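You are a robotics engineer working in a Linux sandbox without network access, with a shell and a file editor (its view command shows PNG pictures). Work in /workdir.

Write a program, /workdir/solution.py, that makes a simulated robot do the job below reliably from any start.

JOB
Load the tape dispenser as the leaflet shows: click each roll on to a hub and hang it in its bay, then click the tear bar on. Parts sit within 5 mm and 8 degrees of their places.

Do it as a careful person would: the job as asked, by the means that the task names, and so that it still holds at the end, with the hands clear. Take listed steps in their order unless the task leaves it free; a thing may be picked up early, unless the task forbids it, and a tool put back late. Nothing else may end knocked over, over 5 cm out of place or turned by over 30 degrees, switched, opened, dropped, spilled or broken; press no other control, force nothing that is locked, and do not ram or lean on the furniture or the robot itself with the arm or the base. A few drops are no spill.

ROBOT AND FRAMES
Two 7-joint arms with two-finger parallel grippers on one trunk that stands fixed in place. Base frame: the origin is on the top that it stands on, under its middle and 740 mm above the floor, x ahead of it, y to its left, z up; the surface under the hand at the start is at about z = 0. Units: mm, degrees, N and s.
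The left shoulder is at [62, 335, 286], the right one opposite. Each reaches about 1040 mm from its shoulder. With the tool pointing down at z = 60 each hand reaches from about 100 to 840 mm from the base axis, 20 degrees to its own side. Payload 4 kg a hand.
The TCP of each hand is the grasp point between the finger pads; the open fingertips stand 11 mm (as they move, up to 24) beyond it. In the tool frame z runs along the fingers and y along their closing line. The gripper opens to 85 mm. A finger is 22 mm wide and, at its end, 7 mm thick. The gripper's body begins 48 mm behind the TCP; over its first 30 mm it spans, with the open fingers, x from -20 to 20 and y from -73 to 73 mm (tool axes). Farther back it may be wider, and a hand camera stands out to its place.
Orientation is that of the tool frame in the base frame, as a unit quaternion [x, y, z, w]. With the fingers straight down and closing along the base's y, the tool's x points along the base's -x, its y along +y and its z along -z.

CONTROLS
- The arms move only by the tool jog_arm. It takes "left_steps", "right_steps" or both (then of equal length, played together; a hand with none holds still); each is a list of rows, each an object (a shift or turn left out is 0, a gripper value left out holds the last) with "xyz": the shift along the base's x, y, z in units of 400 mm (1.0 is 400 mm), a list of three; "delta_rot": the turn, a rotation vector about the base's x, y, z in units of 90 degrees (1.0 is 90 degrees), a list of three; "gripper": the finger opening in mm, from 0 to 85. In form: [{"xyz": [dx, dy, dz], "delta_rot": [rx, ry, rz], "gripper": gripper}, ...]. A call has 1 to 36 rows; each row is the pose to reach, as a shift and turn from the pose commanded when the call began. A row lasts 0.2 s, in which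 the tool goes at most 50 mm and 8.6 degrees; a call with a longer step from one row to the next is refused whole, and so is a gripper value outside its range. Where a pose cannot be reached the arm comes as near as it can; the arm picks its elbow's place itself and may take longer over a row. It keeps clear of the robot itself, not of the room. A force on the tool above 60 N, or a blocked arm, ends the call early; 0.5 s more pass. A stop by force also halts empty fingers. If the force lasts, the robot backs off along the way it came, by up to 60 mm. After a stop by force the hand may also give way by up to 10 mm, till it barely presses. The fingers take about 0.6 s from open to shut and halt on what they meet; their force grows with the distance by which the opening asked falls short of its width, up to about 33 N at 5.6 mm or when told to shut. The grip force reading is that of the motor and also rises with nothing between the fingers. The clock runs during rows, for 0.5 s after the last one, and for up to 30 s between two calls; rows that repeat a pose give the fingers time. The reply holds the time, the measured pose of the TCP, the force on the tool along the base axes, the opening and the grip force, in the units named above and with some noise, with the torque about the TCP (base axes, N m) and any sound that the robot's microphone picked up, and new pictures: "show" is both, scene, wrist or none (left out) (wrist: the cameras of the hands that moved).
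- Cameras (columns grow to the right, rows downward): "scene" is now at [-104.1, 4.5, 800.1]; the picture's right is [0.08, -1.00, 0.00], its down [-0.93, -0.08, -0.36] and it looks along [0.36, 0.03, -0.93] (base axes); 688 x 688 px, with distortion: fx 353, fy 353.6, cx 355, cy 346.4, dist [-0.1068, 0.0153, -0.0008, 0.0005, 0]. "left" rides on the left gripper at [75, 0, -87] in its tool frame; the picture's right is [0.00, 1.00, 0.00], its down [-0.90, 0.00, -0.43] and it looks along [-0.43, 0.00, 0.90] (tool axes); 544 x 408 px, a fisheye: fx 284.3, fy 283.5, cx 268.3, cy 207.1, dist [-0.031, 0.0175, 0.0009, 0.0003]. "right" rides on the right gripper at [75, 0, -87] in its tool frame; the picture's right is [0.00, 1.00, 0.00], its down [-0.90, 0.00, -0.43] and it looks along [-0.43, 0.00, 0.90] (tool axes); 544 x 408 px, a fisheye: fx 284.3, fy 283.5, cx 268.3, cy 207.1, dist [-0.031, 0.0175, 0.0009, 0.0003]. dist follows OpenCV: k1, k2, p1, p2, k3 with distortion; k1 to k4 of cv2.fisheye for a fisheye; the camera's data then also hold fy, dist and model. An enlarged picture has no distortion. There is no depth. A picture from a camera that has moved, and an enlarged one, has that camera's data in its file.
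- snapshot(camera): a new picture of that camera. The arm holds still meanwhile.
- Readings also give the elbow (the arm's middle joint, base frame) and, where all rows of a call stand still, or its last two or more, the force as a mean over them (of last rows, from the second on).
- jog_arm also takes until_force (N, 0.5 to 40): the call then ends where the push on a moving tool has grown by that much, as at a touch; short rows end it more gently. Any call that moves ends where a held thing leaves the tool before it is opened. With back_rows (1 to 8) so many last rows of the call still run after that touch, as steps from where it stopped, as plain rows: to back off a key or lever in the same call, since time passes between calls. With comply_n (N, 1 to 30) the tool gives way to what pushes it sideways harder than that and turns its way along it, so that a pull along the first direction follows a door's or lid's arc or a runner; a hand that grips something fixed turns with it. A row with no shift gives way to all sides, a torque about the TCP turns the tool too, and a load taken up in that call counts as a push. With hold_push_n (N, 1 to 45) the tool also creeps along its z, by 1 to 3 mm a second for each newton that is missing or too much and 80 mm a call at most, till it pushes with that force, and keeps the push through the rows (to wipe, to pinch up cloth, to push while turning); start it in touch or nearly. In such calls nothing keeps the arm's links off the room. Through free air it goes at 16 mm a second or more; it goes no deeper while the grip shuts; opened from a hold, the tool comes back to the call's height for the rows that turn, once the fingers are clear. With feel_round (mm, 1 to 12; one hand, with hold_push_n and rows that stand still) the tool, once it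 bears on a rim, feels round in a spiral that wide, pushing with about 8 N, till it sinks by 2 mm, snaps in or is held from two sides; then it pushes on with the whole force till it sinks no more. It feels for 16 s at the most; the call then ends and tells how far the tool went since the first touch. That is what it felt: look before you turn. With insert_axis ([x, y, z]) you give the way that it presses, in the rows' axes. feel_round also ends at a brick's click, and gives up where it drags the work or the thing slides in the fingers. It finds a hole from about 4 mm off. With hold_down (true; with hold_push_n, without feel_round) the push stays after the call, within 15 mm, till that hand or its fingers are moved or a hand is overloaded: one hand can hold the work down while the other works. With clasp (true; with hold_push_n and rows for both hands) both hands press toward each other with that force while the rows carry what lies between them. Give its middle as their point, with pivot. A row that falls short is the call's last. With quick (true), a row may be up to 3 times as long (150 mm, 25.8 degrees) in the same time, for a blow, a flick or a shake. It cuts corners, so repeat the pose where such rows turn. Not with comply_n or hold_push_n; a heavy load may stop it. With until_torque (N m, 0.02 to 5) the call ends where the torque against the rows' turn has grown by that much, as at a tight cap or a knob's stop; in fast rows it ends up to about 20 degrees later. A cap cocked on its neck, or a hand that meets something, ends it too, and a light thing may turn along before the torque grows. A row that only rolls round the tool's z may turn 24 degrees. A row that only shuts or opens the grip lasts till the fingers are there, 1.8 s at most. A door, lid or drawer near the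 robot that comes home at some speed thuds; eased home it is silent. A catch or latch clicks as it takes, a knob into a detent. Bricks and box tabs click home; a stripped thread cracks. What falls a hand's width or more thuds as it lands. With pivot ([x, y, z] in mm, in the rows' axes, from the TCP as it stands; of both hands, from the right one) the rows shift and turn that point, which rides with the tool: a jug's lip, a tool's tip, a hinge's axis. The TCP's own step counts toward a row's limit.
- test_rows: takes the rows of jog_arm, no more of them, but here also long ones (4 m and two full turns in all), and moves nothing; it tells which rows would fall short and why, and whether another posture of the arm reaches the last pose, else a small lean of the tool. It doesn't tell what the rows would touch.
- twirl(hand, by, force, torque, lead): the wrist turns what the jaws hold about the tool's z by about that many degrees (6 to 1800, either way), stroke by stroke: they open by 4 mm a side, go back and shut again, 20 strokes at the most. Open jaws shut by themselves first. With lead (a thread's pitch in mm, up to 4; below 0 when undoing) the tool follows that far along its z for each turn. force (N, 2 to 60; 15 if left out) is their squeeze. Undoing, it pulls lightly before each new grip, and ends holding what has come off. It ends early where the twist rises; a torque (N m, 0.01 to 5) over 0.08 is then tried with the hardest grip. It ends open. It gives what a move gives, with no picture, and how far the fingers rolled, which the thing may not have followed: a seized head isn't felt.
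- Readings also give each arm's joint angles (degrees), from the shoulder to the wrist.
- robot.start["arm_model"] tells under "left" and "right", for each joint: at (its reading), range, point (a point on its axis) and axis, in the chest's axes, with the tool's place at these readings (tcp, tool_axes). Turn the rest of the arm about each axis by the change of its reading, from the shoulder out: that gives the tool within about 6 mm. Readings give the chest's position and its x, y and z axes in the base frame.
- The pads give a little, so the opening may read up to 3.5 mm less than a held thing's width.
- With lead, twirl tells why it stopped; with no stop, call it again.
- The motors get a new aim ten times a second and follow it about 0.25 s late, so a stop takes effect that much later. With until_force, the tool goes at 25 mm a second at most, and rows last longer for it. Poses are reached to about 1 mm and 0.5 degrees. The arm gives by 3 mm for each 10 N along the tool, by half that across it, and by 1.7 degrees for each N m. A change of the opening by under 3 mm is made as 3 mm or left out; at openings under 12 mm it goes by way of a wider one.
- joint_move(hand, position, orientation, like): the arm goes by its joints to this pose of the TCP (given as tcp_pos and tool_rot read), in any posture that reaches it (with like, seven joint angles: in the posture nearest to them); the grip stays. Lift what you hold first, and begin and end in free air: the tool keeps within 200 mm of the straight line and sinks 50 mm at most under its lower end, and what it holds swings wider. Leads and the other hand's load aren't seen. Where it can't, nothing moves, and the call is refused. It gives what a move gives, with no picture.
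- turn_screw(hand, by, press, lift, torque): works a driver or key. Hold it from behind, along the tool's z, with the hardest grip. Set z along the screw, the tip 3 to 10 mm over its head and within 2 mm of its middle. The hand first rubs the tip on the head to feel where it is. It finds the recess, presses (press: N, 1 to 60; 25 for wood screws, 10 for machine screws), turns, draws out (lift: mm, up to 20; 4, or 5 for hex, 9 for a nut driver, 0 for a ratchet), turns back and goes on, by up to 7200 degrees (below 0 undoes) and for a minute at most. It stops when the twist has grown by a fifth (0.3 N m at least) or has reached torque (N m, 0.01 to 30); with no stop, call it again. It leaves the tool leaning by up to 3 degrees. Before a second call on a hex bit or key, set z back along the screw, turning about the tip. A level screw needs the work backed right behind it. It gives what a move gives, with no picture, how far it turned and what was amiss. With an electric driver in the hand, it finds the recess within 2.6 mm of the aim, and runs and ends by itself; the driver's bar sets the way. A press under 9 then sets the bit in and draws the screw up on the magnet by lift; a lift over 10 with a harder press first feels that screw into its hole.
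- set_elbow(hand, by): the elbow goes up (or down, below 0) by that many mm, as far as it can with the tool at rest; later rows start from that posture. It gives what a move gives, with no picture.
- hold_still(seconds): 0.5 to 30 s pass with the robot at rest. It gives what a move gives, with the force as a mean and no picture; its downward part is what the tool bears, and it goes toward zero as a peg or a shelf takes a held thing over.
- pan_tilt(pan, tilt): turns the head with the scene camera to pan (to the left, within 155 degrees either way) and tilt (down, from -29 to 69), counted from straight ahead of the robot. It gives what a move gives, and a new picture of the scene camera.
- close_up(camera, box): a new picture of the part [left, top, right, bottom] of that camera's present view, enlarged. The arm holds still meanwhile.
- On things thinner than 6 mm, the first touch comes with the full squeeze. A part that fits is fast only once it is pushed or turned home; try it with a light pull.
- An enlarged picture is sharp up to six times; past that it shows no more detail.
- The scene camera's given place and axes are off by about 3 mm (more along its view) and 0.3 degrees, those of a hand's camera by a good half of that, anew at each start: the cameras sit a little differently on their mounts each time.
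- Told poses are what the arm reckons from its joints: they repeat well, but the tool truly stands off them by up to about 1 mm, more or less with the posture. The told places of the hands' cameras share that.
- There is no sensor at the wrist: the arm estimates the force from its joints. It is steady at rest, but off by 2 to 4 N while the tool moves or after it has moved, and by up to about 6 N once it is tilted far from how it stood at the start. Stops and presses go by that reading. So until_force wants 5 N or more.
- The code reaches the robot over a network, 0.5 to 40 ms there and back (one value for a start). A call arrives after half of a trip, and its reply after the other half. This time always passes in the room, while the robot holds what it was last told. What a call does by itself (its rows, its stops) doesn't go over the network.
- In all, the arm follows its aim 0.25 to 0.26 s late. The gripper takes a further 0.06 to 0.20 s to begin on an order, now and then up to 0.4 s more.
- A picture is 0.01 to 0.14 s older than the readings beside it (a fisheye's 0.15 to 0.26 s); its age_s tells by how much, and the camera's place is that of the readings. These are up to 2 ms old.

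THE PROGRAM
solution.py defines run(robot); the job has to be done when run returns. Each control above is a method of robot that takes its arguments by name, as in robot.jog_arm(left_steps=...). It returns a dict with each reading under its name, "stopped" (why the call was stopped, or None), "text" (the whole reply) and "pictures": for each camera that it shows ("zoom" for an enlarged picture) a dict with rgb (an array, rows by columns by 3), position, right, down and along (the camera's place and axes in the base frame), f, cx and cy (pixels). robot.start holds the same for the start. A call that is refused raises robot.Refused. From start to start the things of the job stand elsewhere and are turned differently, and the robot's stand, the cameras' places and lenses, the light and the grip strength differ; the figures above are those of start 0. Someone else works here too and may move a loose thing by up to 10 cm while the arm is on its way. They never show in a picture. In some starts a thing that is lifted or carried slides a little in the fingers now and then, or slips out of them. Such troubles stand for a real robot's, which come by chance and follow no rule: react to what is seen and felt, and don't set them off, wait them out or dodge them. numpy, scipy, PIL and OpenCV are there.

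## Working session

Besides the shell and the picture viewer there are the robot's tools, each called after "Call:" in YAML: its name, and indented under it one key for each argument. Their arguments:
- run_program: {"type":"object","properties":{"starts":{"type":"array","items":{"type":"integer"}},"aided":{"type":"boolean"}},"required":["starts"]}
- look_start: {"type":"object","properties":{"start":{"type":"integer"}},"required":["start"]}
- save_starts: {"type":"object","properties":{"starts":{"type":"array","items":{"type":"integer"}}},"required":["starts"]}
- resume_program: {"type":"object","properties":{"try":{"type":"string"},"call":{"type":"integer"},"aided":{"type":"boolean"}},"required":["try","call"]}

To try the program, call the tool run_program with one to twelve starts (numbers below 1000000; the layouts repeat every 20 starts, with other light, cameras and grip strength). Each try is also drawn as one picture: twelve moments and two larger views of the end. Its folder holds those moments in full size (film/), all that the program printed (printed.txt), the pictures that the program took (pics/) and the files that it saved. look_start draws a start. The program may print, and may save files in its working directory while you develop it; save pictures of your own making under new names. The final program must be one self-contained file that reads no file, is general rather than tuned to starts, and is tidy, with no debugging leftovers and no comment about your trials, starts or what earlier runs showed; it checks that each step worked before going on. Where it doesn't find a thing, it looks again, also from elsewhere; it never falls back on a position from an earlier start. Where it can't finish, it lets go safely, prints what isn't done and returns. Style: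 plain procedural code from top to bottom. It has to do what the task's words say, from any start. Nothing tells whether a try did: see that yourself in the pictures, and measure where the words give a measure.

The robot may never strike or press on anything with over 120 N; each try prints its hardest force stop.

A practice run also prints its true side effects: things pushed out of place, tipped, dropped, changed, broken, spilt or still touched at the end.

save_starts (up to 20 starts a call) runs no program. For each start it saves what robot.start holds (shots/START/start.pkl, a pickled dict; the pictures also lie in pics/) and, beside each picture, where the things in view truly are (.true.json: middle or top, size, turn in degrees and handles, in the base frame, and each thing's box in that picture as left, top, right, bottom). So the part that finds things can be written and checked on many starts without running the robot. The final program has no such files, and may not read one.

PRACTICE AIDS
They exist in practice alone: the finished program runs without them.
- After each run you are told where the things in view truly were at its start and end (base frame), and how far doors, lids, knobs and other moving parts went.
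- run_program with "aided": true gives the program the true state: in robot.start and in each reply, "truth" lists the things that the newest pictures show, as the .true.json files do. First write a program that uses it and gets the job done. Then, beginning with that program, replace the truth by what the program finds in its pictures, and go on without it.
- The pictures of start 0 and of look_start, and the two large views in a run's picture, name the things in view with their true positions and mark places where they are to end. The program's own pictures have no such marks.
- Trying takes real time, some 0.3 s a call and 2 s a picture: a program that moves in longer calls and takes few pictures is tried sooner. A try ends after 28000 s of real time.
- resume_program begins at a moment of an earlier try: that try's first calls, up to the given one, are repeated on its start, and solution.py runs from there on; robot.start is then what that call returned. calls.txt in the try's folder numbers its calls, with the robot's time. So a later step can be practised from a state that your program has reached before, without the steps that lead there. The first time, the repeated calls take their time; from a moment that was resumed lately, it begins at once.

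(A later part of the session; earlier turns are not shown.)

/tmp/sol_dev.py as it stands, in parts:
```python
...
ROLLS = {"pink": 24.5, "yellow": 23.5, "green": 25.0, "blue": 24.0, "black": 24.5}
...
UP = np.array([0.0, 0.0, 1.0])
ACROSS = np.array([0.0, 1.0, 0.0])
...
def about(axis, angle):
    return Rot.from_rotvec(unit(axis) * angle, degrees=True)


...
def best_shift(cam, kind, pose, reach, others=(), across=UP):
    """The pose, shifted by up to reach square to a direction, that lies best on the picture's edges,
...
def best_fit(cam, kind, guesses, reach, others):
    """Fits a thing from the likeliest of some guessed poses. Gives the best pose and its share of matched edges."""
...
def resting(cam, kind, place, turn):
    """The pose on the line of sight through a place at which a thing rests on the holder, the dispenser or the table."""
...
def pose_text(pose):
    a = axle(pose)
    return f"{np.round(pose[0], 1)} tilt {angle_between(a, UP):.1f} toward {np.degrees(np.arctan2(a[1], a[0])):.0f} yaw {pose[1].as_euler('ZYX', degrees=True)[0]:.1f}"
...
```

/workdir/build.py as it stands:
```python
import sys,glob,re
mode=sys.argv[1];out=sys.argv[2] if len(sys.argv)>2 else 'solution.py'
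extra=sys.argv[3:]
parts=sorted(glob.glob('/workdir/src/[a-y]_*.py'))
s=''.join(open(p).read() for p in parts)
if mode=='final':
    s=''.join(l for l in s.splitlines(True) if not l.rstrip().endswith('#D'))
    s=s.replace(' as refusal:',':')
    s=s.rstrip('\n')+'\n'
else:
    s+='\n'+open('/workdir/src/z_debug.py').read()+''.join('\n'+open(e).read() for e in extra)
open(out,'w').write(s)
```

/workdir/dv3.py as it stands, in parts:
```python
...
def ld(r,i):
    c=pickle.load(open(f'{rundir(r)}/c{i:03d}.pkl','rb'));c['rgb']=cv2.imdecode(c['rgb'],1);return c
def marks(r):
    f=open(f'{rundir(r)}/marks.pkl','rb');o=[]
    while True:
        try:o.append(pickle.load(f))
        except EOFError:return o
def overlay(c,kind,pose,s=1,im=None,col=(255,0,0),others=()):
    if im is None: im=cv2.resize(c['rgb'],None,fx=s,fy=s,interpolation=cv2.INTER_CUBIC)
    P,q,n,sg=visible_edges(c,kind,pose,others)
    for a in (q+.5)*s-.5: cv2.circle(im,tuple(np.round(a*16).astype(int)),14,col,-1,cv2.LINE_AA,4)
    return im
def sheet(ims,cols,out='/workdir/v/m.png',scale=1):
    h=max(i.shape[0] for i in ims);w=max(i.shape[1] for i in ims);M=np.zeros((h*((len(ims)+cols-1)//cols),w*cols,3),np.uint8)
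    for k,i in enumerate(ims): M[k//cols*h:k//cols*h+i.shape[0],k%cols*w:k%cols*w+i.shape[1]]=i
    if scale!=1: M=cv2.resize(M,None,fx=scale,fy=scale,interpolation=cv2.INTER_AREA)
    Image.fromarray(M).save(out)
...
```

```bash
cd /workdir; for s in 18; do awk '/DROP hub/{f=1} f' runs/018_start$s/log.txt | grep -v "^    " | grep -v "loaded" | cut -c1-150 | head -60; done; echo; grep -v "^    " runs/018_start18/log.txt | cut -c1-150 | sed -n 1,50p | grep -v confirm
```

```text
DROP hub [400.88 391.41  97.24] 0.02
SETBACK 710.4 the hub slipped out of the fingers
SEE 166 confirm dispenser [366.8  64.5   6. ] tilt 0.3 toward -149 yaw -94.9 share 0.75
SEE 167 confirm holder [262.9  69.9   5. ] tilt 0.2 toward -134 yaw 89.6 share 1.0
SEE 168 confirm bar [ 353. -176.    6.] tilt 0.6 toward 179 yaw -0.3 share 0.99
SEE 173 confirm black [318.3 314.   12.5] tilt 0.9 toward -113 yaw -0.0 share 0.82
SEE 174 confirm hub [446.2 352.9  21. ] tilt 76.6 toward -147 yaw -40.1 share 0.44
SEE 175 confirm hub [ 22.6 340.5  15.5] tilt 97.9 toward 179 yaw 179.9 share 0.28
SEE 176 confirm hub [ 40.7 371.1  17.4] tilt 34.2 toward 140 yaw 5.6 share 0.18
SEE 177 confirm hub [ 533.5 -322.3   18.5] tilt 36.6 toward 33 yaw -7.2 share 0.26
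SEE 178 confirm hub [ 401.5 -792.    16.4] tilt 87.1 toward -144 yaw -51.0 share 0.26
SEE 179 confirm hub [ 537.6 -170.1   19. ] tilt 2.5 toward 45 yaw -0.0 share 0.18
SEE 180 confirm hub [540.9 226.1  18.5] tilt 10.2 toward 157 yaw 0.5 share 0.13
SEE 182 confirm hub [443.3 346.7  18.6] tilt 34.0 toward 165 yaw 3.9 share 0.39
SEE 183 confirm hub [ 76.5 373.9  21.6] tilt 58.0 toward -102 yaw -6.2 share 0.2
SEE 184 confirm hub [-11.   45.   17.2] tilt 100.8 toward -173 yaw -178.4 share 0.22
ranked 9 [(3.6, 'left', 1), (3.6, 'left', 0), (3.8, 'left', 1)] [-65.  -4. -34. 121.  -2.  62.  63.]
SEE 186 confirm hub [ 53.2 361.3  17.9] tilt 1.2 toward 36 yaw -0.0 share 0.1
SEE 187 confirm hub [ 90.5 347.2  15.8] tilt 141.6 toward -157 yaw -134.9 share 0.17
ranked 18 [(4.0, 'right', 2), (4.2, 'right', 2), (4.3, 'left', 1)] [ 70.  15.  18. 100.  -5.  65. -21.]
SEE 189 confirm hub [ 79.5 361.5  15.8] tilt 93.9 toward -139 yaw -53.8 share 0.25
ranked 17 [(4.1, 'right', 1), (4.2, 'left', 2), (4.2, 'right', 1)] [ 53.  55. -50.  42.  39.  94.  66.]
SEE 191 confirm hub [448.9 351.2  18.4] tilt 33.8 toward -113 yaw -2.5 share 0.42
ranked 16 [(3.9, 'right', 1), (4.0, 'right', 1), (4.0, 'right', 0)] [ -6.   0. -34. 118.   0.  62. 122.]
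SEE 193 confirm hub [  54.  -296.4   18.1] tilt 6.1 toward 133 yaw -0.3 share 0.14
SEE 194 confirm hub [ 529.3 -323.4   17.6] tilt 39.4 toward 7 yaw -5.0 share 0.24
SEE 195 confirm hub [  90.3 -313.    18.8] tilt 3.2 toward 46 yaw 0.0 share 0.1
SEE 196 confirm hub [ 475.4 -181.9   18.6] tilt 1.2 toward -48 yaw 0.0 share 0.1
ranked 8 [(3.4, 'left', 2), (3.6, 'left', 2), (3.8, 'left', 0)] [-84.   9. -33. 109.   6.  63. 109.]
SEE 198 confirm hub [ 61.  366.3  17.1] tilt 138.9 toward -163 yaw -179.9 share 0.17
ranked 17 [(6.3, 'right', 1), (6.3, 'right', 0), (6.5, 'right', 1)] [-32. -14. -31. 128.  -8.  65.  66.]
SEE 200 confirm hub [  73.9 -293.1   16.3] tilt 104.9 toward 79 yaw -13.3 share 0.18
SEE 201 confirm hub [ 525.5 -322.1   21.3] tilt 54.5 toward -0 yaw -0.2 share 0.48
SEE 202 confirm hub [ -22.7 -310.7   16.7] tilt 89.7 toward 102 yaw 12.1 share 0.35
SEE 203 confirm hub [  30.2 -297.3   16.4] tilt 90.0 toward -78 yaw 11.8 share 0.29
SURVEY [-4.03 -1.97  0.  ] 
   dispenser [369.9  64.9   0.6] tilt 0.3 toward -149 yaw -94.9 
   holder [265.1  70.3   0.4] tilt 0.2 toward -134 yaw 89.6 
   bar [ 352.5 -175.8    6.8] tilt 0.6 toward 179 yaw -0.3 
   black [319.7 315.1   9.9] tilt 0.9 toward -113 yaw -0.0
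STEP black held None
SETBACK 830.2 the hub is not to be seen
SEE 205 confirm dispenser [366.8  64.5   5.9] tilt 0.3 toward -145 yaw -94.9 share 0.76
SEE 206 confirm holder [262.9  69.9   5. ] tilt 0.2 toward -133 yaw 89.6 share 1.0
SEE 207 confirm bar [ 352.9 -176.     6.1] tilt 0.6 toward 179 yaw -0.3 share 0.99
SEE 212 confirm black [318.4 314.1  12.6] tilt 0.8 toward -119 yaw -0.0 share 0.84
SEE 213 confirm hub [452.2 359.3  18.4] tilt 34.3 toward 170 yaw 0.1 share 0.32
SEE 214 confirm hub [ 44.3 362.5  15.9] tilt 142.0 toward 104 yaw 19.3 share 0.24
SEE 215 confirm hub [ 43.2 392.6  16. ] tilt 99.4 toward -20 yaw 94.0 share 0.21
SEE 216 confirm hub [ 535.2 -323.8   20. ] tilt 10.5 toward 168 yaw -0.0 share 0.15
SEE 217 confirm hub [ 537.6 -170.1   19. ] tilt 2.1 toward 67 yaw -0.0 share 0.19
SEE 218 confirm hub [ 396.6 -792.7   18.5] tilt 2.8 toward 24 yaw -0.0 share 0.12
SEE 219 confirm hub [541.  226.   18.6] tilt 6.0 toward 123 yaw 0.4 share 0.15
SEE 220 confirm hub [  24.1 -312.8   16.7] tilt 90.9 toward 22 yaw -70.1 share 0.23
SEE 222 confirm hub [448.3 346.6  15.6] tilt 116.6 toward -37 yaw 80.2 share 0.49
SEE 223 confirm hub [ 76.3 373.7  21.2] tilt 57.6 toward -102 yaw -6.1 share 0.24
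SEE 224 confirm hub [-9.6 45.7 17.5] tilt 103.2 toward -172 yaw -177.6 share 0.22
SEE 225 confirm hub [104.7 336.2  18.7] tilt 1.4 toward 37 yaw -0.0 share 0.08
ranked 9 [(3.5, 'left', 1), (3.5, 'left', 0), (3.9, 'left', 2)] [-65.  -4. -34. 121.  -2.  62.  63.]
SEE 227 confirm hub [ 38.6 363.5  16.1] tilt 89.7 toward 98 yaw 7.6 share 0.29

calibrate left [ 74.27  -0.59 -84.88] 1.0
calibrate right [ 75.62   0.21 -89.55] 0.91
SURVEY [0. 0. 0.] 
   dispenser [374.   66.9   0.7] tilt 0.4 toward -157 yaw -94.9 
   holder [268.9  72.7   0.4] tilt 0.2 toward -131 yaw 89.6 
   bar [ 356.6 -173.9    6.8] tilt 0.6 toward 180 yaw -0.3 
   pink [175.9 -34.    9.7] tilt 0.4 toward -104 yaw -0.0 
   yellow [129.6 214.4   9.7] tilt 0.5 toward -110 yaw -0.0 
   green [435.8 233.4   9.9] tilt 1.0 toward -119 yaw -0.0 
   blue [ 459.2 -103.5    9.8] tilt 0.6 toward -153 yaw -0.0 
   black [323.8 317.1   9.8] tilt 0.8 toward -114 yaw -0.0 
   hub [ 197.8 -145.7   18.5] tilt 0.8 toward -166 yaw -0.0 
   hub [ 285.5 -128.5   18.5] tilt 0.8 toward -176 yaw -0.0 
   hub [134.5  98.2  18.5] tilt 0.6 toward -131 yaw -0.0 
   hub [407.  398.1  18.5] tilt 0.8 toward -139 yaw -0.0 
   hub [214.6 260.8  18.5] tilt 0.9 toward -142 yaw -0.0
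STEP pink held None
onward {'left': [12.8, 14.4, 13.7, 15.1, 15.6, 19.7, 22.5, 33.3, 26.2, inf, inf, inf, inf], 'right': [12.1, 12.6, 13.5, 14.4, 15.6, 24.2, 22.9, 42.6, 
ranked 430 [(24.1, 'right', 71), (24.2, 'right', 70), (24.3, 'right', 71)] [ 47.  63. -53.  64.  33.  68.  75.]
SEE 18 locate hub [230.3 274.2  18.7] tilt 6.0 toward 49 yaw -0.4 share 0.1
SETBACK 28.9 the hub is not where it was
SURVEY [0. 0. 0.] 
   dispenser [374.   66.9   0.7] tilt 0.4 toward -158 yaw -94.9 
   holder [268.9  72.7   0.4] tilt 0.2 toward -131 yaw 89.6 
```

```bash
cd /workdir && for s in 5; do awk '/STEP bar/{f=1} f' runs/018_start$s/log.txt | grep -v "^    " | grep -v "loaded" | cut -c1-150 | head -70; done
```

```text
STEP bar held None
onward {'left': [4.1, 5.6, 5.2, 7.2, 7.0, 11.7, 10.0], 'right': [4.1, 5.5, 5.1, 7.0, 6.3, 9.9, 7.5]}
ranked 0 [] 
ranked 69 [(3.1, 'right', 22), (3.1, 'right', 21), (3.1, 'right', 20)] [ -9.  24. -26. 120.  16.  39. 122.]
SEE 182 locate bar [ 402.4 -261.1   11.1] tilt 90.0 toward -58 yaw 32.2 share 0.43
SETBACK 775.3 the bar is not where it was
SEE 184 confirm dispenser [424.5  41.4   2.9] tilt 0.2 toward 177 yaw -85.4 share 0.75
SEE 185 confirm holder [264.6  20.5   2.7] tilt 0.0 toward 156 yaw 90.0 share 1.0
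SEE 186 confirm bar [ 375.3 -281.     7.2] tilt 90.0 toward -58 yaw 32.2 share 0.45
SEE 187 confirm bar [ 445.1 -238.6    5.7] tilt 0.2 toward 36 yaw 31.7 share 0.41
SEE 188 confirm bar [ 403.  -264.4    6.1] tilt 0.4 toward -151 yaw 32.1 share 0.66
SURVEY [-4.07  1.38  0.  ] 
   dispenser [426.2  41.5   0.3] tilt 0.2 toward 177 yaw -85.4 
   holder [265.8  20.6   0.1] tilt 0.0 toward 156 yaw 90.0 
   bar [ 402.7 -264.2    6.5] tilt 0.4 toward -151 yaw 32.1 
STEP bar held None
onward {'left': [4.3, 5.7, 5.5, 7.3, 7.5, 11.1, 10.4], 'right': [3.9, 5.4, 5.3, 7.3, 6.9, 9.6, 8.6]}
ranked 38 [(17.6, 'right', 1), (17.7, 'right', 1), (18.0, 'right', 1)] [ -7.  28. -23. 122.  20.  33.   2.]
SEE 195 locate bar [ 403.9 -263.9    5.5] tilt 0.7 toward -150 yaw 31.7 share 0.99
SEE 196 locate bar [ 403.4 -263.8    5.5] tilt 0.5 toward -150 yaw 31.7 share 1.0
SEE 197 held bar [ 403.4 -263.6   65.9] tilt 1.0 toward -146 yaw 31.6 share 0.85
   in hand [ 0.29  0.23 21.59] -> [-0.12  0.12 22.46] [0.03 0.41 0.08]
STEP bar held bar
ranked 6 [(3.6, 'right', 1), (3.8, 'right', 1), (4.2, 'right', 1)] [ 20.  46. -48.  91.  38.  61.  15.]
DROP bar [ 419.15 -165.13  182.27] 1.0
SETBACK 810.6 the bar slipped out of the fingers
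SEE 199 confirm dispenser [424.5  41.4   3. ] tilt 0.3 toward 170 yaw -85.5 share 0.77
SEE 200 confirm holder [264.6  20.5   2.7] tilt 0.0 toward 156 yaw 90.0 share 1.0
SEE 201 confirm bar [ 414.6 -167.     8.5] tilt 90.0 toward -34 yaw 56.2 share 0.72
SURVEY [-4.04  1.42  0.  ] 
   dispenser [426.2  41.5   0.4] tilt 0.3 toward 170 yaw -85.5 
   holder [265.9  20.6   0. ] tilt 0.0 toward 156 yaw 90.0 
   bar [ 415.3 -167.3    7.4] tilt 90.0 toward -34 yaw 56.2 
STEP bar held None
onward {'left': [4.3, 5.7, 5.5, 7.3, 7.5, 11.2, 10.4], 'right': [4.0, 5.4, 5.3, 7.2, 6.9, 10.0, 8.7]}
ranked 0 [] 
ranked 138 [(3.3, 'right', 21), (3.3, 'right', 16), (3.3, 'right', 20)] [  6.  28. -25. 112.  17.  43.  94.]
SEE 208 locate bar [ 415.4 -164.3    9.2] tilt 90.0 toward -34 yaw 56.2 share 0.37
SETBACK 830.6 the bar is not where it was
SEE 210 confirm dispenser [424.5  41.4   2.9] tilt 0.3 toward 171 yaw -85.5 share 0.76
SEE 211 confirm holder [264.6  20.5   2.7] tilt 0.0 toward 151 yaw 90.0 share 1.0
SEE 212 confirm bar [ 405.4 -182.     7.5] tilt 90.0 toward -33 yaw 57.4 share 0.62
SURVEY [-4.04  1.42  0.  ] 
   dispenser [426.2  41.5   0.4] tilt 0.3 toward 171 yaw -85.5 
   holder [265.9  20.6   0.1] tilt 0.0 toward 151 yaw 90.0 
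   bar [ 403.4 -181.3   10.5] tilt 90.0 toward -33 yaw 57.4 
STEP bar held None
onward {'left': [4.3, 5.7, 5.5, 7.4, 7.5, 11.2, 10.4], 'right': [4.0, 5.4, 5.3, 7.3, 6.9, 11.3, 8.7]}
ranked 0 [] 
ranked 137 [(3.3, 'right', 21), (3.3, 'right', 20), (3.3, 'right', 19)] [  4.  27. -25. 115.  17.  42.  95.]
SEE 219 locate bar [ 409.9 -167.6   17.8] tilt 90.1 toward -33 yaw 56.5 share 0.67
ranked 0 [] 
ranked 138 [(2.7, 'right', 21), (2.9, 'right', 20), (3.1, 'right', 22)] [  6.  28. -25. 113.  17.  43.  93.]
SEE 220 locate bar [ 409.4 -166.6   20.1] tilt 90.1 toward -34 yaw 56.1 share 0.68
ranked 0 [] 
ranked 138 [(2.6, 'right', 21), (2.9, 'right', 20), (3.1, 'right', 21)] [  6.  28. -25. 113.  17.  43.  93.]
SEE 221 locate bar [ 418.3 -152.3   21.1] tilt 90.1 toward -34 yaw 55.6 share 0.67
ranked 0 [] 
ranked 138 [(2.9, 'right', 21), (3.1, 'right', 20), (3.2, 'right', 22)] [  8.  29. -25. 110.  17.  44.  92.]
SEE 222 locate bar [ 419.5 -151.3   20.9] tilt 90.1 toward -34 yaw 55.5 share 0.66
SETBACK 856.9 there is no room to take the bar
SEE 224 confirm dispenser [424.5  41.4   3. ] tilt 0.3 toward 168 yaw -85.5 share 0.76
SEE 225 confirm holder [264.6  20.5   2.7] tilt 0.0 toward 156 yaw 90.0 share 1.0
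SEE 226 confirm bar [ 442.5 -127.2    7.1] tilt 90.0 toward -34 yaw 55.6 share 0.64
SURVEY [-4.04  1.42  0.  ] 
   dispenser [426.2  41.5   0.4] tilt 0.3 toward 168 yaw -85.5 
   holder [265.9  20.6   0. ] tilt 0.0 toward 156 yaw 90.0 
   bar [ 441.7 -127.     8.3] tilt 90.0 toward -34 yaw 55.6 
STEP bar held None
onward {'left': [4.3, 5.7, 5.5, 7.3, 7.5, 11.1, 10.4], 'right': [4.0, 5.4, 5.3, 7.3, 6.9, 10.2, 8.6]}
```

```bash
cd /workdir && python3 dv3.py 018_start18 4 0.65 174 182 191 222 && cp v/m.png v/m1.png && grep "confirm bar" runs/018_start5/log.txt | head -4 && python3 dv3.py 018_start5 3 0.7 6 182 188 201 208 219
```

```text
SEE 6 confirm bar [ 405.8 -265.2    8.2] tilt 90.0 toward -58 yaw 32.4 share 0.69
SEE 43 confirm bar [ 401.9 -263.7    8.1] tilt 90.0 toward -58 yaw 32.3 share 0.77
SEE 60 confirm bar [ 401.9 -263.7    8.2] tilt 90.0 toward -58 yaw 32.4 share 0.77
SEE 91 confirm bar [ 403.3 -264.2    6. ] tilt 0.3 toward -151 yaw 32.0 share 0.65
```

View /workdir/v/m1.png

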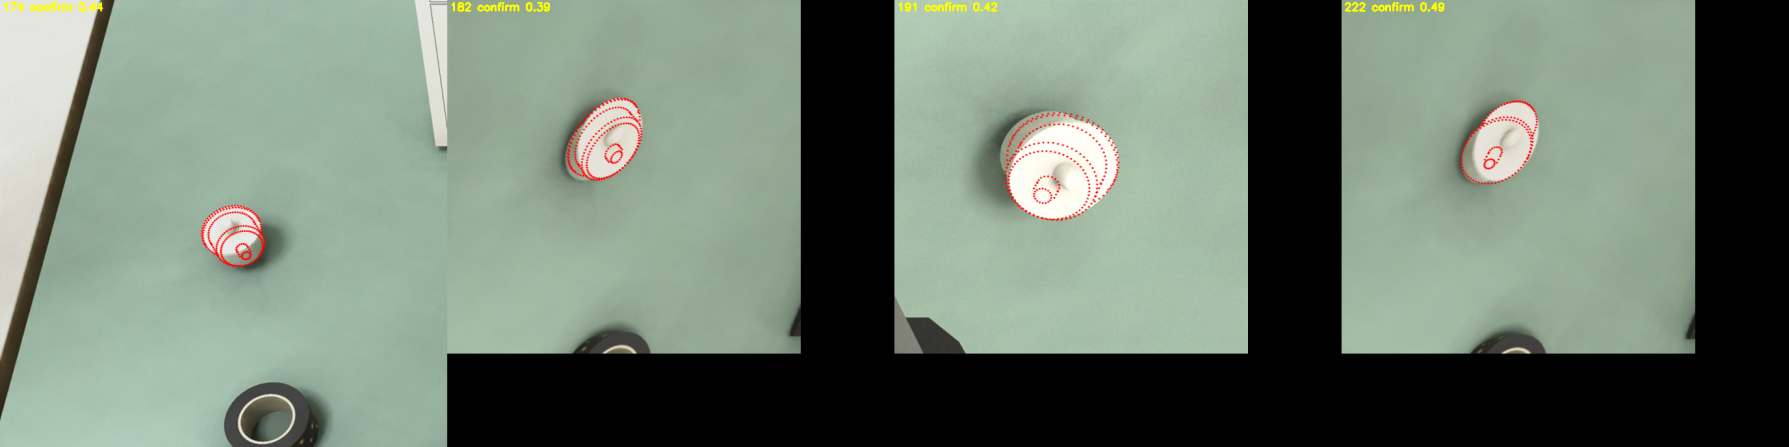

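View /workdir/v/m.png

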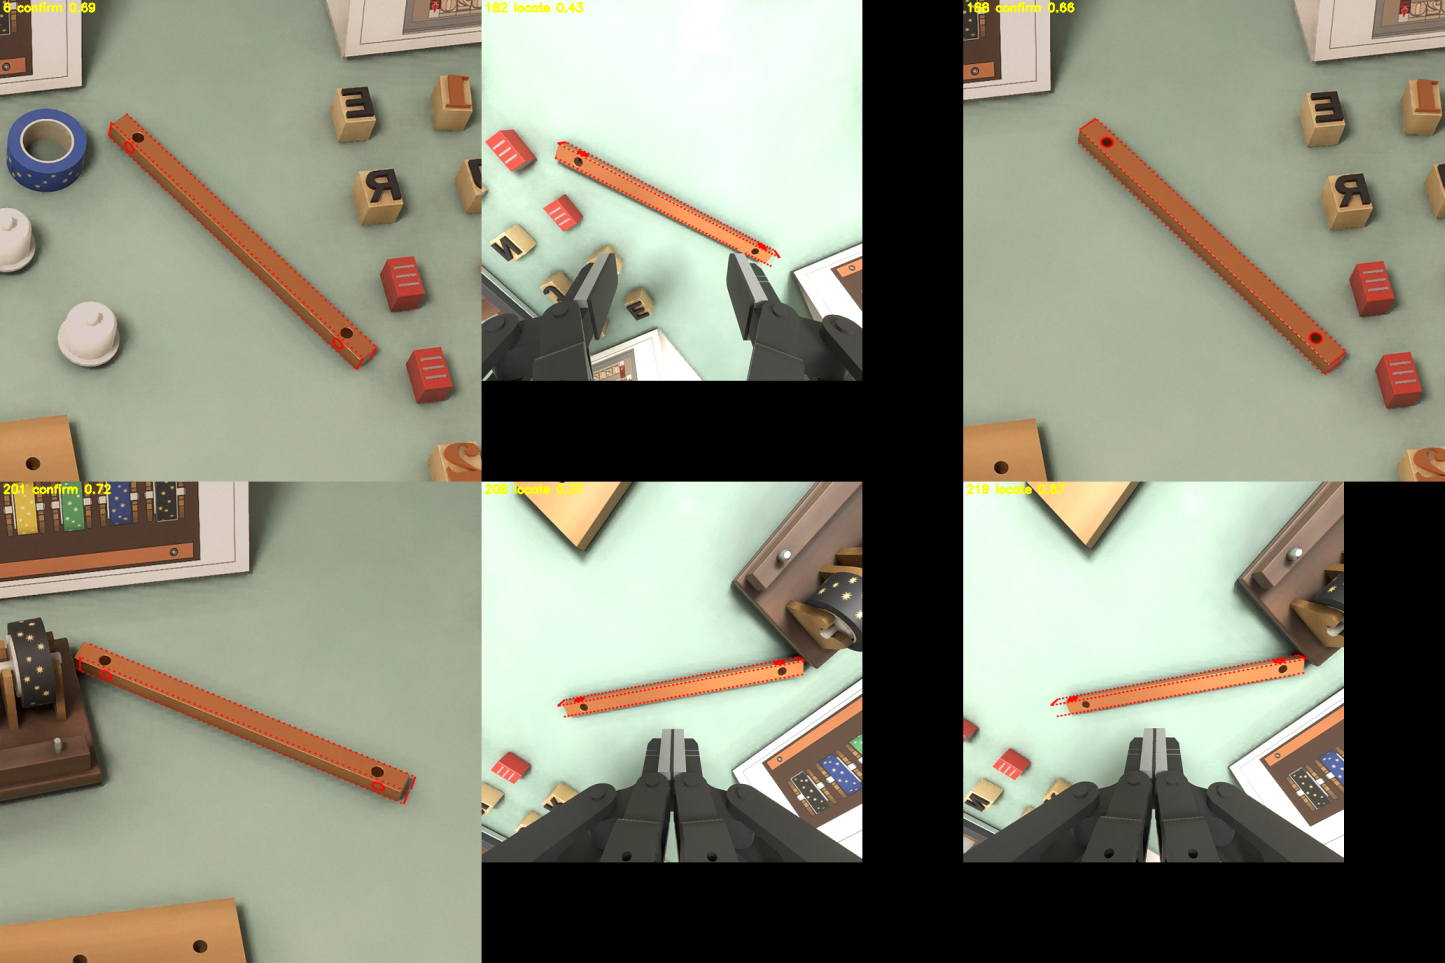

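```bash
cd /workdir && for s in 23 19; do awk '/DROP hub/{f=1} f' runs/018_start$s/log.txt | grep -v "^    " | grep "hub\|ranked\|SETB\|no clear\|refus" | awk '!/confirm/ || $NF>0.45' | cut -c1-150 | awk '/STEP black/{g=1} g' | head -24; echo; done; for s in 0 4; do awk '/DROP bar/{f=1} f' runs/018_start$s/log.txt | grep "bar\|ranked\|SETB" | grep -v "^   "| cut -c1-150 | head -14; echo; done
```

```text
DROP bar [ 409.49 -317.62  367.96] 1.0
SETBACK 855.6 the bar slipped out of the fingers
SEE 206 confirm bar [ 403.8 -297.3    9.1] tilt 90.0 toward -65 yaw 24.5 share 0.76
STEP bar held None
ranked 0 [] 
ranked 68 [(3.4, 'right', 17), (3.4, 'right', 18), (3.4, 'right', 16)] [-15.  24. -26. 120.  16.  39.  53.]
SEE 213 locate bar [ 411.7 -313.3    8.2] tilt 90.0 toward -65 yaw 24.8 share 0.33
SETBACK 875.0 the bar is not where it was
SEE 217 confirm bar [ 431.3 -285.9    7.5] tilt 90.0 toward -66 yaw 24.2 share 0.6
STEP bar held None
ranked 0 [] 
ranked 69 [(3.3, 'right', 17), (3.3, 'right', 18), (3.3, 'right', 16)] [-12.  27. -25. 115.  17.  42.  52.]
SEE 224 locate bar [ 417.6 -290.2   15.7] tilt 90.0 toward -66 yaw 23.8 share 0.51
SETBACK 895.0 the bar is not where it was

DROP bar [ 306.65 -219.85  112.24] 0.27
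SETBACK 834.5 the bar slipped out of the fingers
SEE 172 confirm bar [ 296.7 -266.     4. ] tilt 90.0 toward 81 yaw 171.2 share 0.83
STEP bar held None
ranked 0 [] 
ranked 137 [(8.7, 'right', 22), (8.7, 'right', 23), (8.7, 'right', 21)] [-35.  23. -63. 136.  34.  38.  95.]
SEE 179 locate bar [ 303.8 -265.4    3.2] tilt 90.0 toward 82 yaw 171.5 share 0.51
SETBACK 856.2 the bar is not where it was
SEE 183 confirm bar [ 326.  -270.8    3.5] tilt 90.0 toward 81 yaw 171.0 share 0.66
STEP bar held None
ranked 0 [] 
ranked 137 [(6.0, 'right', 22), (6.0, 'right', 21), (6.0, 'right', 23)] [-34.  26. -60. 132.  36.  40.  98.]
SEE 190 locate bar [ 313.  -267.5   -0.3] tilt 90.0 toward 81 yaw 171.2 share 0.55
ranked 0 [] 
```

```bash
cd /workdir && for s in 23 19; do awk '/DROP hub/{f=1} f' runs/018_start$s/log.txt | grep -v "^    " | grep "hub\|ranked\|SETB\|no clear\|refus" | awk '!/confirm/ || $NF>0.45' | cut -c1-130 | head -32 | tail -24; echo; done; grep -B8 -A3 "SETBACK.*hub slipped" runs/018_start23/log.txt | tail -14 | cut -c1-200
```

```text
SEE 127 locate hub [432.5 378.3  15.6] tilt 101.9 toward -69 yaw 22.5 share 0.92
SEE 128 held hub [431.2 378.5  75. ] tilt 101.8 toward -69 yaw 22.4 share 0.86
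STEP blue held hub
ranked 293 [(45.6, 'left', 153), (46.8, 'left', 274), (46.8, 'left', 274)] [-28.  57. -30.  90.   2.  83. 149.]
SETBACK 506.8 the hub slipped out of the fingers
SEE 138 confirm hub [490.3 -91.1  17.7] tilt 0.5 toward 177 yaw -0.0 share 0.7
SEE 139 confirm hub [360.5 186.6  15.2] tilt 101.7 toward 70 yaw -27.2 share 0.84
   hub [489.7 -91.   18.5] tilt 0.5 toward 177 yaw -0.0 
   hub [360.1 186.4  15.9] tilt 101.7 toward 70 yaw -27.2
ranked 0 [] 
ranked 138 [(3.9, 'right', 23), (3.9, 'right', 0), (4.0, 'left', 0)] [ 40.  57. -47.  66.  40.  72.  81.]
SEE 141 locate hub [360.5 186.   15.8] tilt 102.0 toward 70 yaw -27.5 share 0.89
ranked 0 [] 
ranked 138 [(3.0, 'right', 23), (3.3, 'right', 0), (3.4, 'right', 23)] [ 40.  57. -47.  66.  40.  72.  81.]
SEE 142 locate hub [360.5 186.1  16.1] tilt 101.9 toward 70 yaw -27.5 share 0.89
ranked 0 [] 
ranked 138 [(3.0, 'right', 23), (3.3, 'right', 0), (3.4, 'right', 23)] [ 40.  57. -47.  66.  40.  72.  81.]
SEE 143 locate hub [360.5 186.1  15.9] tilt 102.0 toward 70 yaw -27.5 share 0.88
ranked 0 [] 
ranked 138 [(3.0, 'right', 23), (3.3, 'right', 0), (3.4, 'right', 23)] [ 40.  57. -47.  66.  40.  72.  81.]
SEE 144 locate hub [360.5 186.1  16.1] tilt 101.9 toward 70 yaw -27.4 share 0.87
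SETBACK 537.0 there is no room to take the hub
SEE 154 confirm hub [490.  -91.3  18. ] tilt 0.4 toward -179 yaw -0.0 share 0.7
SEE 159 confirm hub [360.  186.3  15.8] tilt 101.7 toward 70 yaw -21.7 share 0.86

ranked 9 [(3.6, 'left', 1), (3.6, 'left', 0), (3.7, 'left', 1)] [-65.  -4. -34. 121.  -2.  62.  63.]
ranked 18 [(4.0, 'right', 2), (4.2, 'right', 2), (4.3, 'left', 1)] [ 70.  15.  18. 100.  -5.  65. -21.]
ranked 17 [(4.1, 'right', 1), (4.2, 'left', 2), (4.2, 'right', 1)] [ 53.  55. -50.  42.  39.  94.  66.]
SEE 182 confirm hub [529.6 225.7  15.9] tilt 101.5 toward 1 yaw -179.9 share 0.53
   hub [529.5 225.7  15.9] tilt 101.5 toward 1 yaw -179.9
ranked 0 [] 
ranked 60 [(7.0, 'left', 7), (7.2, 'left', 7), (7.5, 'left', 23)] [-17.  45. -50.  94.  39.  59.  30.]
SEE 183 locate hub [531.5 211.7  16.5] tilt 98.4 toward -0 yaw 180.0 share 0.45
SETBACK 732.1 the hub is not where it was
SEE 193 confirm hub [-59.1  74.5  13.8] tilt 141.5 toward -159 yaw -135.0 share 0.82
   hub [-59.2  74.2  16.2] tilt 141.5 toward -159 yaw -135.0
ranked 0 [] 
ranked 0 [] 
SETBACK 744.2 no hand can get there
SEE 210 confirm hub [-59.1  74.4  14. ] tilt 141.5 toward -159 yaw -97.8 share 0.83
   hub [-59.2  74.2  16.2] tilt 141.5 toward -159 yaw -97.8
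ranked 0 [] 
ranked 0 [] 
SETBACK 761.0 no hand can get there
SEE 229 confirm hub [-59.1  74.5  13.8] tilt 141.4 toward -159 yaw -135.0 share 0.83
   hub [-59.2  74.2  16.2] tilt 141.4 toward -159 yaw -135.0
ranked 0 [] 
ranked 0 [] 
SETBACK 798.2 no hand can get there

    473.2 hold_ l [261.7, 615.6, 368.0] [175.0, 0.1, -0.1] F [1.0, -0.8, -2.9] g 0.0   
--
    496.4 jog_a l [433.0, 369.2, 32.1] [110.5, -11.7, -7.3] F [-2.0, 0.1, -1.6] g 28.8   
    497.7 jog_a l [432.5, 369.9, 43.9] [110.6, -11.6, -7.2] F [-0.7, 0.4, -3.3] g 28.8   
    499.0 jog_a l [432.3, 369.4, 92.0] [110.5, -11.7, -7.3] F [-0.8, -1.2, -3.9] g 28.8   
SEE 128 held hub [431.2 378.5  75. ] tilt 101.8 toward -69 yaw 22.4 share 0.86
   in hand [-5.15 -0.48 18.11] -> [-5.26  0.17 18.61] [-0.    0.    0.16]
STEP blue held hub
ranked 293 [(45.6, 'left', 153), (46.8, 'left', 274), (46.8, 'left', 274)] [-28.  57. -30.  90.   2.  83. 149.]
    506.8 joint l [365.9, 308.6, 91.7] [31.4, 47.7, -0.7] F [-1.2, -1.6, 0.0] g 0.0 j [-31, 56, -34, 93, 4, 80, 146] like [-28, 57, -30, 90, 2, 83, 149]  stopped (left hand): the held thing left the t
SETBACK 506.8 the hub slipped out of the fingers
    507.9 jog_a l [365.6, 308.8, 115.1] [31.5, 47.5, -0.7] F [-0.8, -1.2, -0.7] g 0.0   
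    513.0 joint l [261.7, 616.0, 368.4] [174.7, 0.1, -0.1] F [-0.3, -0.5, -2.5] g 0.0 j [-53, 5, 2, 90, 0, 85, 60] like [-55, 5, 0, 90, 0, 85, 60]   
    514.0 hold_ l [261.9, 616.0, 368.1] [175.2, 0.1, -0.1] F [0.0, -0.4, -2.6] g 0.0   
```

```bash
cd /workdir && python3 - <<'EOF'
exec(open('dv3.py').read().split("if __name__")[0])
ims=[]
for r,i in (('018_start23',141),('018_start23',139),('018_start19',182),('018_start19',193),('018_start4',172),('018_start4',179)):
    c=ld(r,i);im=c['rgb'].copy()
    for m in marks(r):
        if m[0]==i: overlay(c,m[2],m[3],im=im)
    ims.append(cv2.resize(im,(480,480)))
sheet(ims,3)
import collections
d=collections.defaultdict(list)
for r in glob.glob('runs/01[78]*'):
    for m in marks(os.path.basename(r)):
        k=m[2];g='loaded' if 'loaded' in k else 'roll' if k in ROLLS else k
        d[m[1],g].append(m[4])
for k in sorted(d): print(k,np.histogram(d[k],[0,.4,.45,.5,.55,.6,.65,.7,.8,1.01])[0])
EOF
```

```text
('confirm', 'bar') [ 0  1  1  0  8 10 16  7 70]
('confirm', 'dispenser') [ 4  0  0  0  0  1  1 80 29]
('confirm', 'holder') [  0   0   0   0   0   0   0   0 111]
('confirm', 'hub') [278  11   9   3   0  15  49  97  30]
('confirm', 'loaded') [  0   0   1   1   1  14  15 169 154]
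('confirm', 'roll') [  0   0   0   0   0   3   0   3 195]
('held', 'bar') [ 0  0  0  0  0  0  0  0 29]
('held', 'hub') [  0   0   0   0   0   0   1  41 143]
('held', 'loaded') [  0   0   0   0   0   0   0   0 184]
('held', 'roll') [  0   0   0   0   0   0   0   0 180]
('locate', 'bar') [ 2  2  1 11 20  9 18  6 70]
('locate', 'dispenser') [ 0  0  0  0  1  5  8 56 31]
('locate', 'holder') [ 0  0  0  0  0  0  0  0 98]
('locate', 'hub') [  5   1   0   1   0   0   1  30 382]
('locate', 'loaded') [  0   0   0   0   3   1   0   1 360]
('locate', 'roll') [  2   0   0   0   0   0   0   0 363]
```

View /workdir/v/m.png

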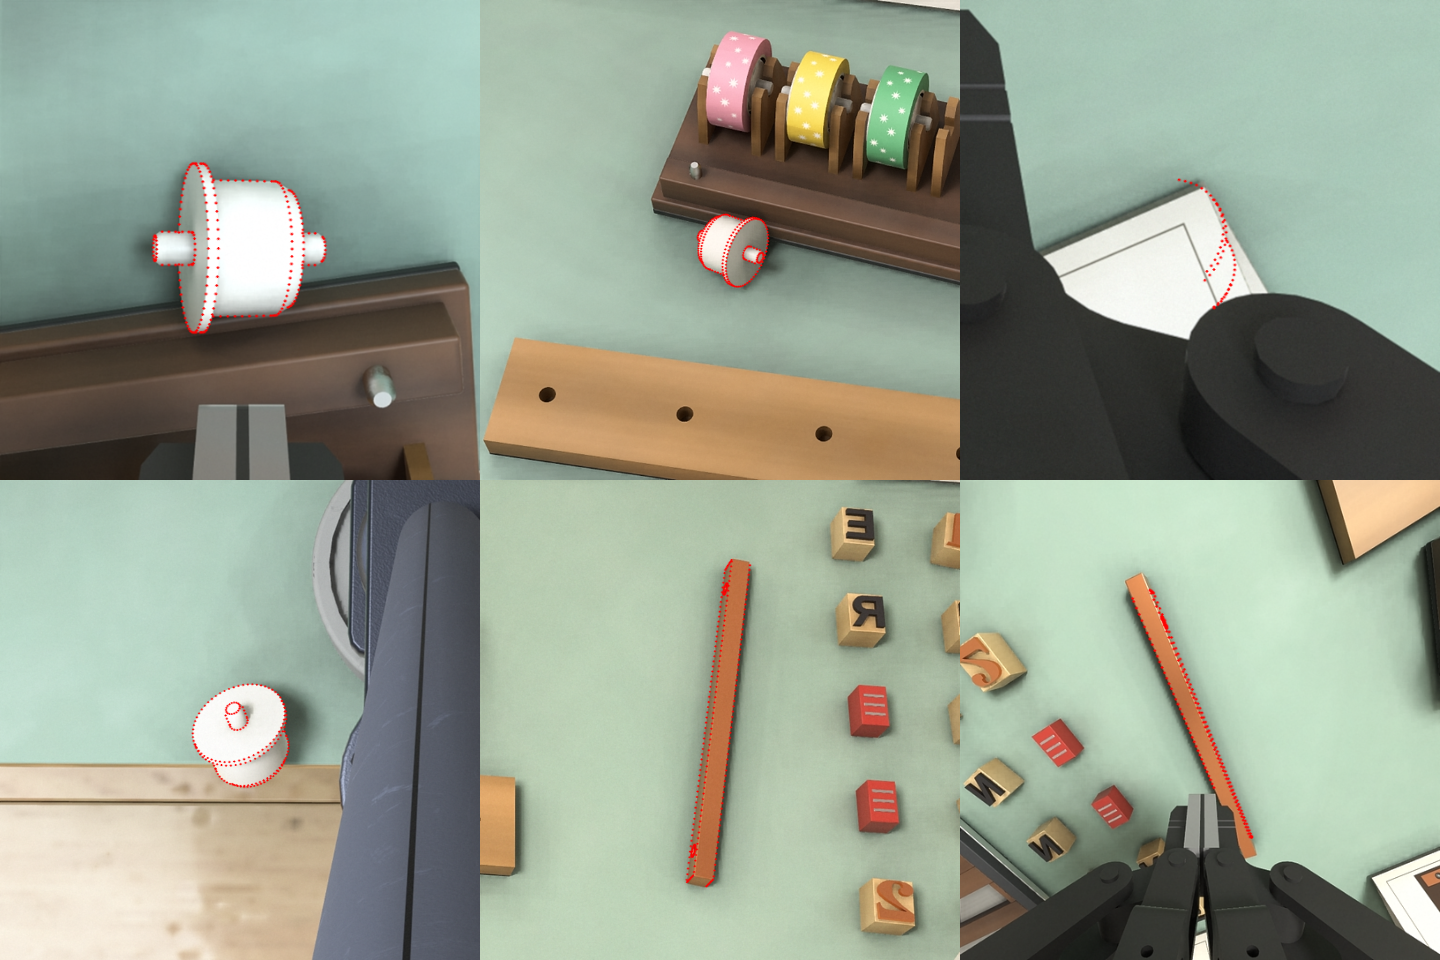

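```bash
cd /workdir && for d in runs/01[2-8]*; do n=$(grep -c "slipped out" $d/log.txt); k=$(grep -c "^DROP" $d/log.txt); m=$(grep "SETBACK" $d/log.txt | grep -v slipped | cut -d' ' -f3- | sort | uniq -c | tr '\n' ';' | tr -s ' ' | cut -c1-90); [ $n -gt $k ] && echo $d slips $((n-k)) $(grep -B1 "slipped out" $d/log.txt | grep "held thing\|joint\|jog" | grep -v "g 0.[0-9]   $" | cut -c1-70); done; ls runs | wc -l; python3 dv3.py 018_start4 2 1.3 179 190
```

```text
runs/017_start52 slips 1 499.8 joint r [265.5, 20.0, 103.3] [-44.9, -0.1, -0.6] F [1.5, -1.
runs/018_start23 slips 1 506.8 joint l [365.9, 308.6, 91.7] [31.4, 47.7, -0.7] F [-1.2, -1.
44
```

View /workdir/v/m.png

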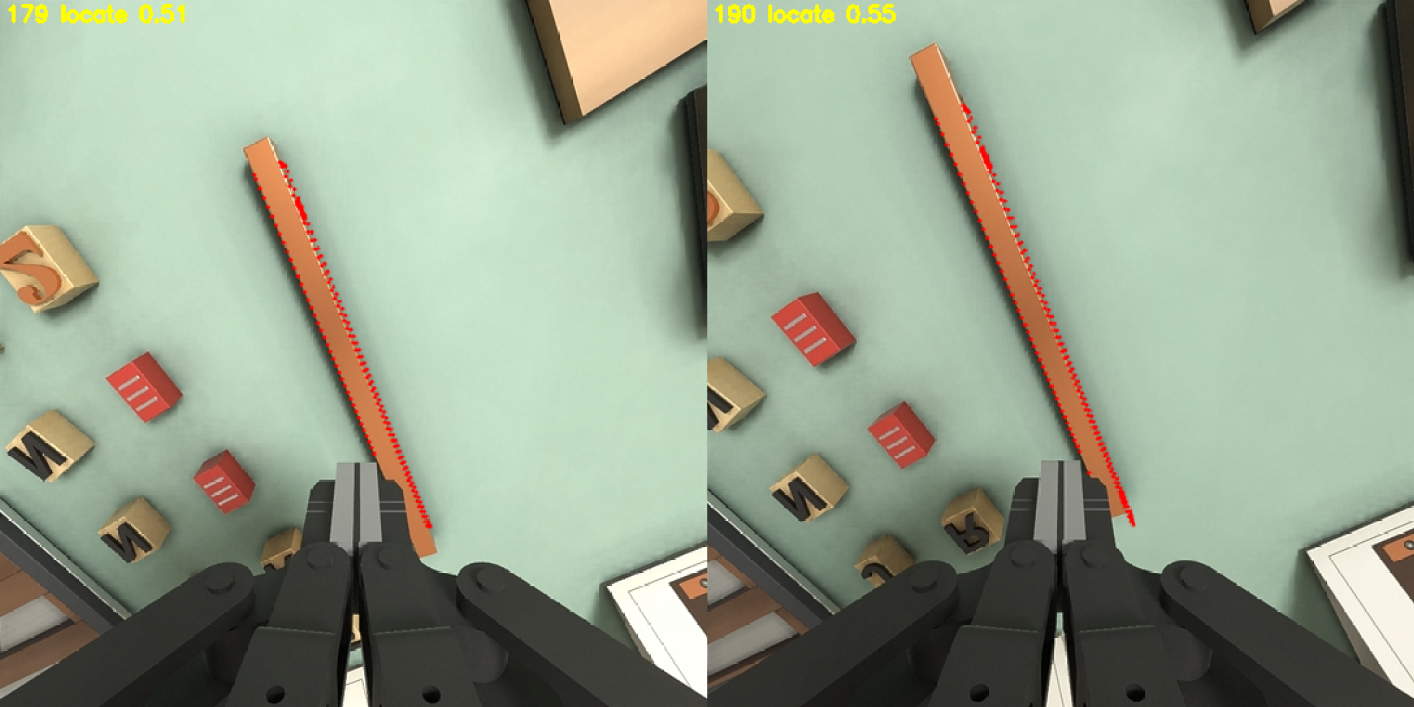

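```bash
cd /workdir && cat > t11.py <<'EOF'
exec(open('dv3.py').read().split("if __name__")[0])
import time
run='018_start18';ms=marks(run);ims=[]
for i in (174,182,191,222):
    m=[m for m in ms if m[0]==i][0]
    c=ld(run,i);res=[]
    for tilt in (142,):
      for yaw in range(0,360,20):
        turn=about(about(UP,yaw).apply(ACROSS),tilt)
        g=resting(c,'hub',m[3][0],turn)
        g2,sc=best_shift(c,'hub',g,10)
        p,s=best_fit(c,'hub',[g],10,[])
        res.append((s,sc,yaw,p))
    res.sort(key=lambda r:-r[1])
    print(i,' '.join(f'{y}:{sc:.1f}/{s:.2f}' for s,sc,y,p in res[:9]))
    b=max(res,key=lambda r:r[0]);print('   ',b[0],pose_text(b[3]));ims.append(cv2.resize(overlay(c,'hub',b[3]),(500,500)))
sheet(ims,4,scale=.8)
EOF
python3 t11.py
```

```text
174 40:5.2/0.31 20:5.1/0.28 60:4.8/0.30 0:4.7/0.28 300:4.5/0.32 140:4.3/0.31 340:4.3/0.30 120:4.2/0.31 80:4.2/0.32
    0.3240246406570843 [448.4 359.5  17.6] tilt 140.6 toward 61 yaw -25.3
182 300:6.2/0.34 320:6.1/0.37 280:6.1/0.32 260:5.6/0.33 340:5.2/0.33 0:4.9/0.32 240:4.8/0.29 220:4.6/0.43 40:4.6/0.27
    0.4315151515151517 [444.6 343.6  16.3] tilt 150.9 toward -129 yaw -94.8
191 20:6.0/0.36 0:5.9/0.31 40:5.8/0.39 340:5.3/0.36 60:5.0/0.39 300:4.8/0.44 320:4.7/0.41 280:4.7/0.43 120:4.5/0.30
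    0.47294667185675365 [450.5 356.4  16.3] tilt 146.0 toward 80 yaw -18.2
222 300:6.2/0.31 280:6.1/0.35 320:6.1/0.36 260:5.7/0.38 340:5.3/0.33 0:4.9/0.37 240:4.8/0.30 220:4.7/0.40 40:4.6/0.26
    0.43887850467289724 [444.7 343.4  16.1] tilt 149.2 toward -138 yaw -136.0
```

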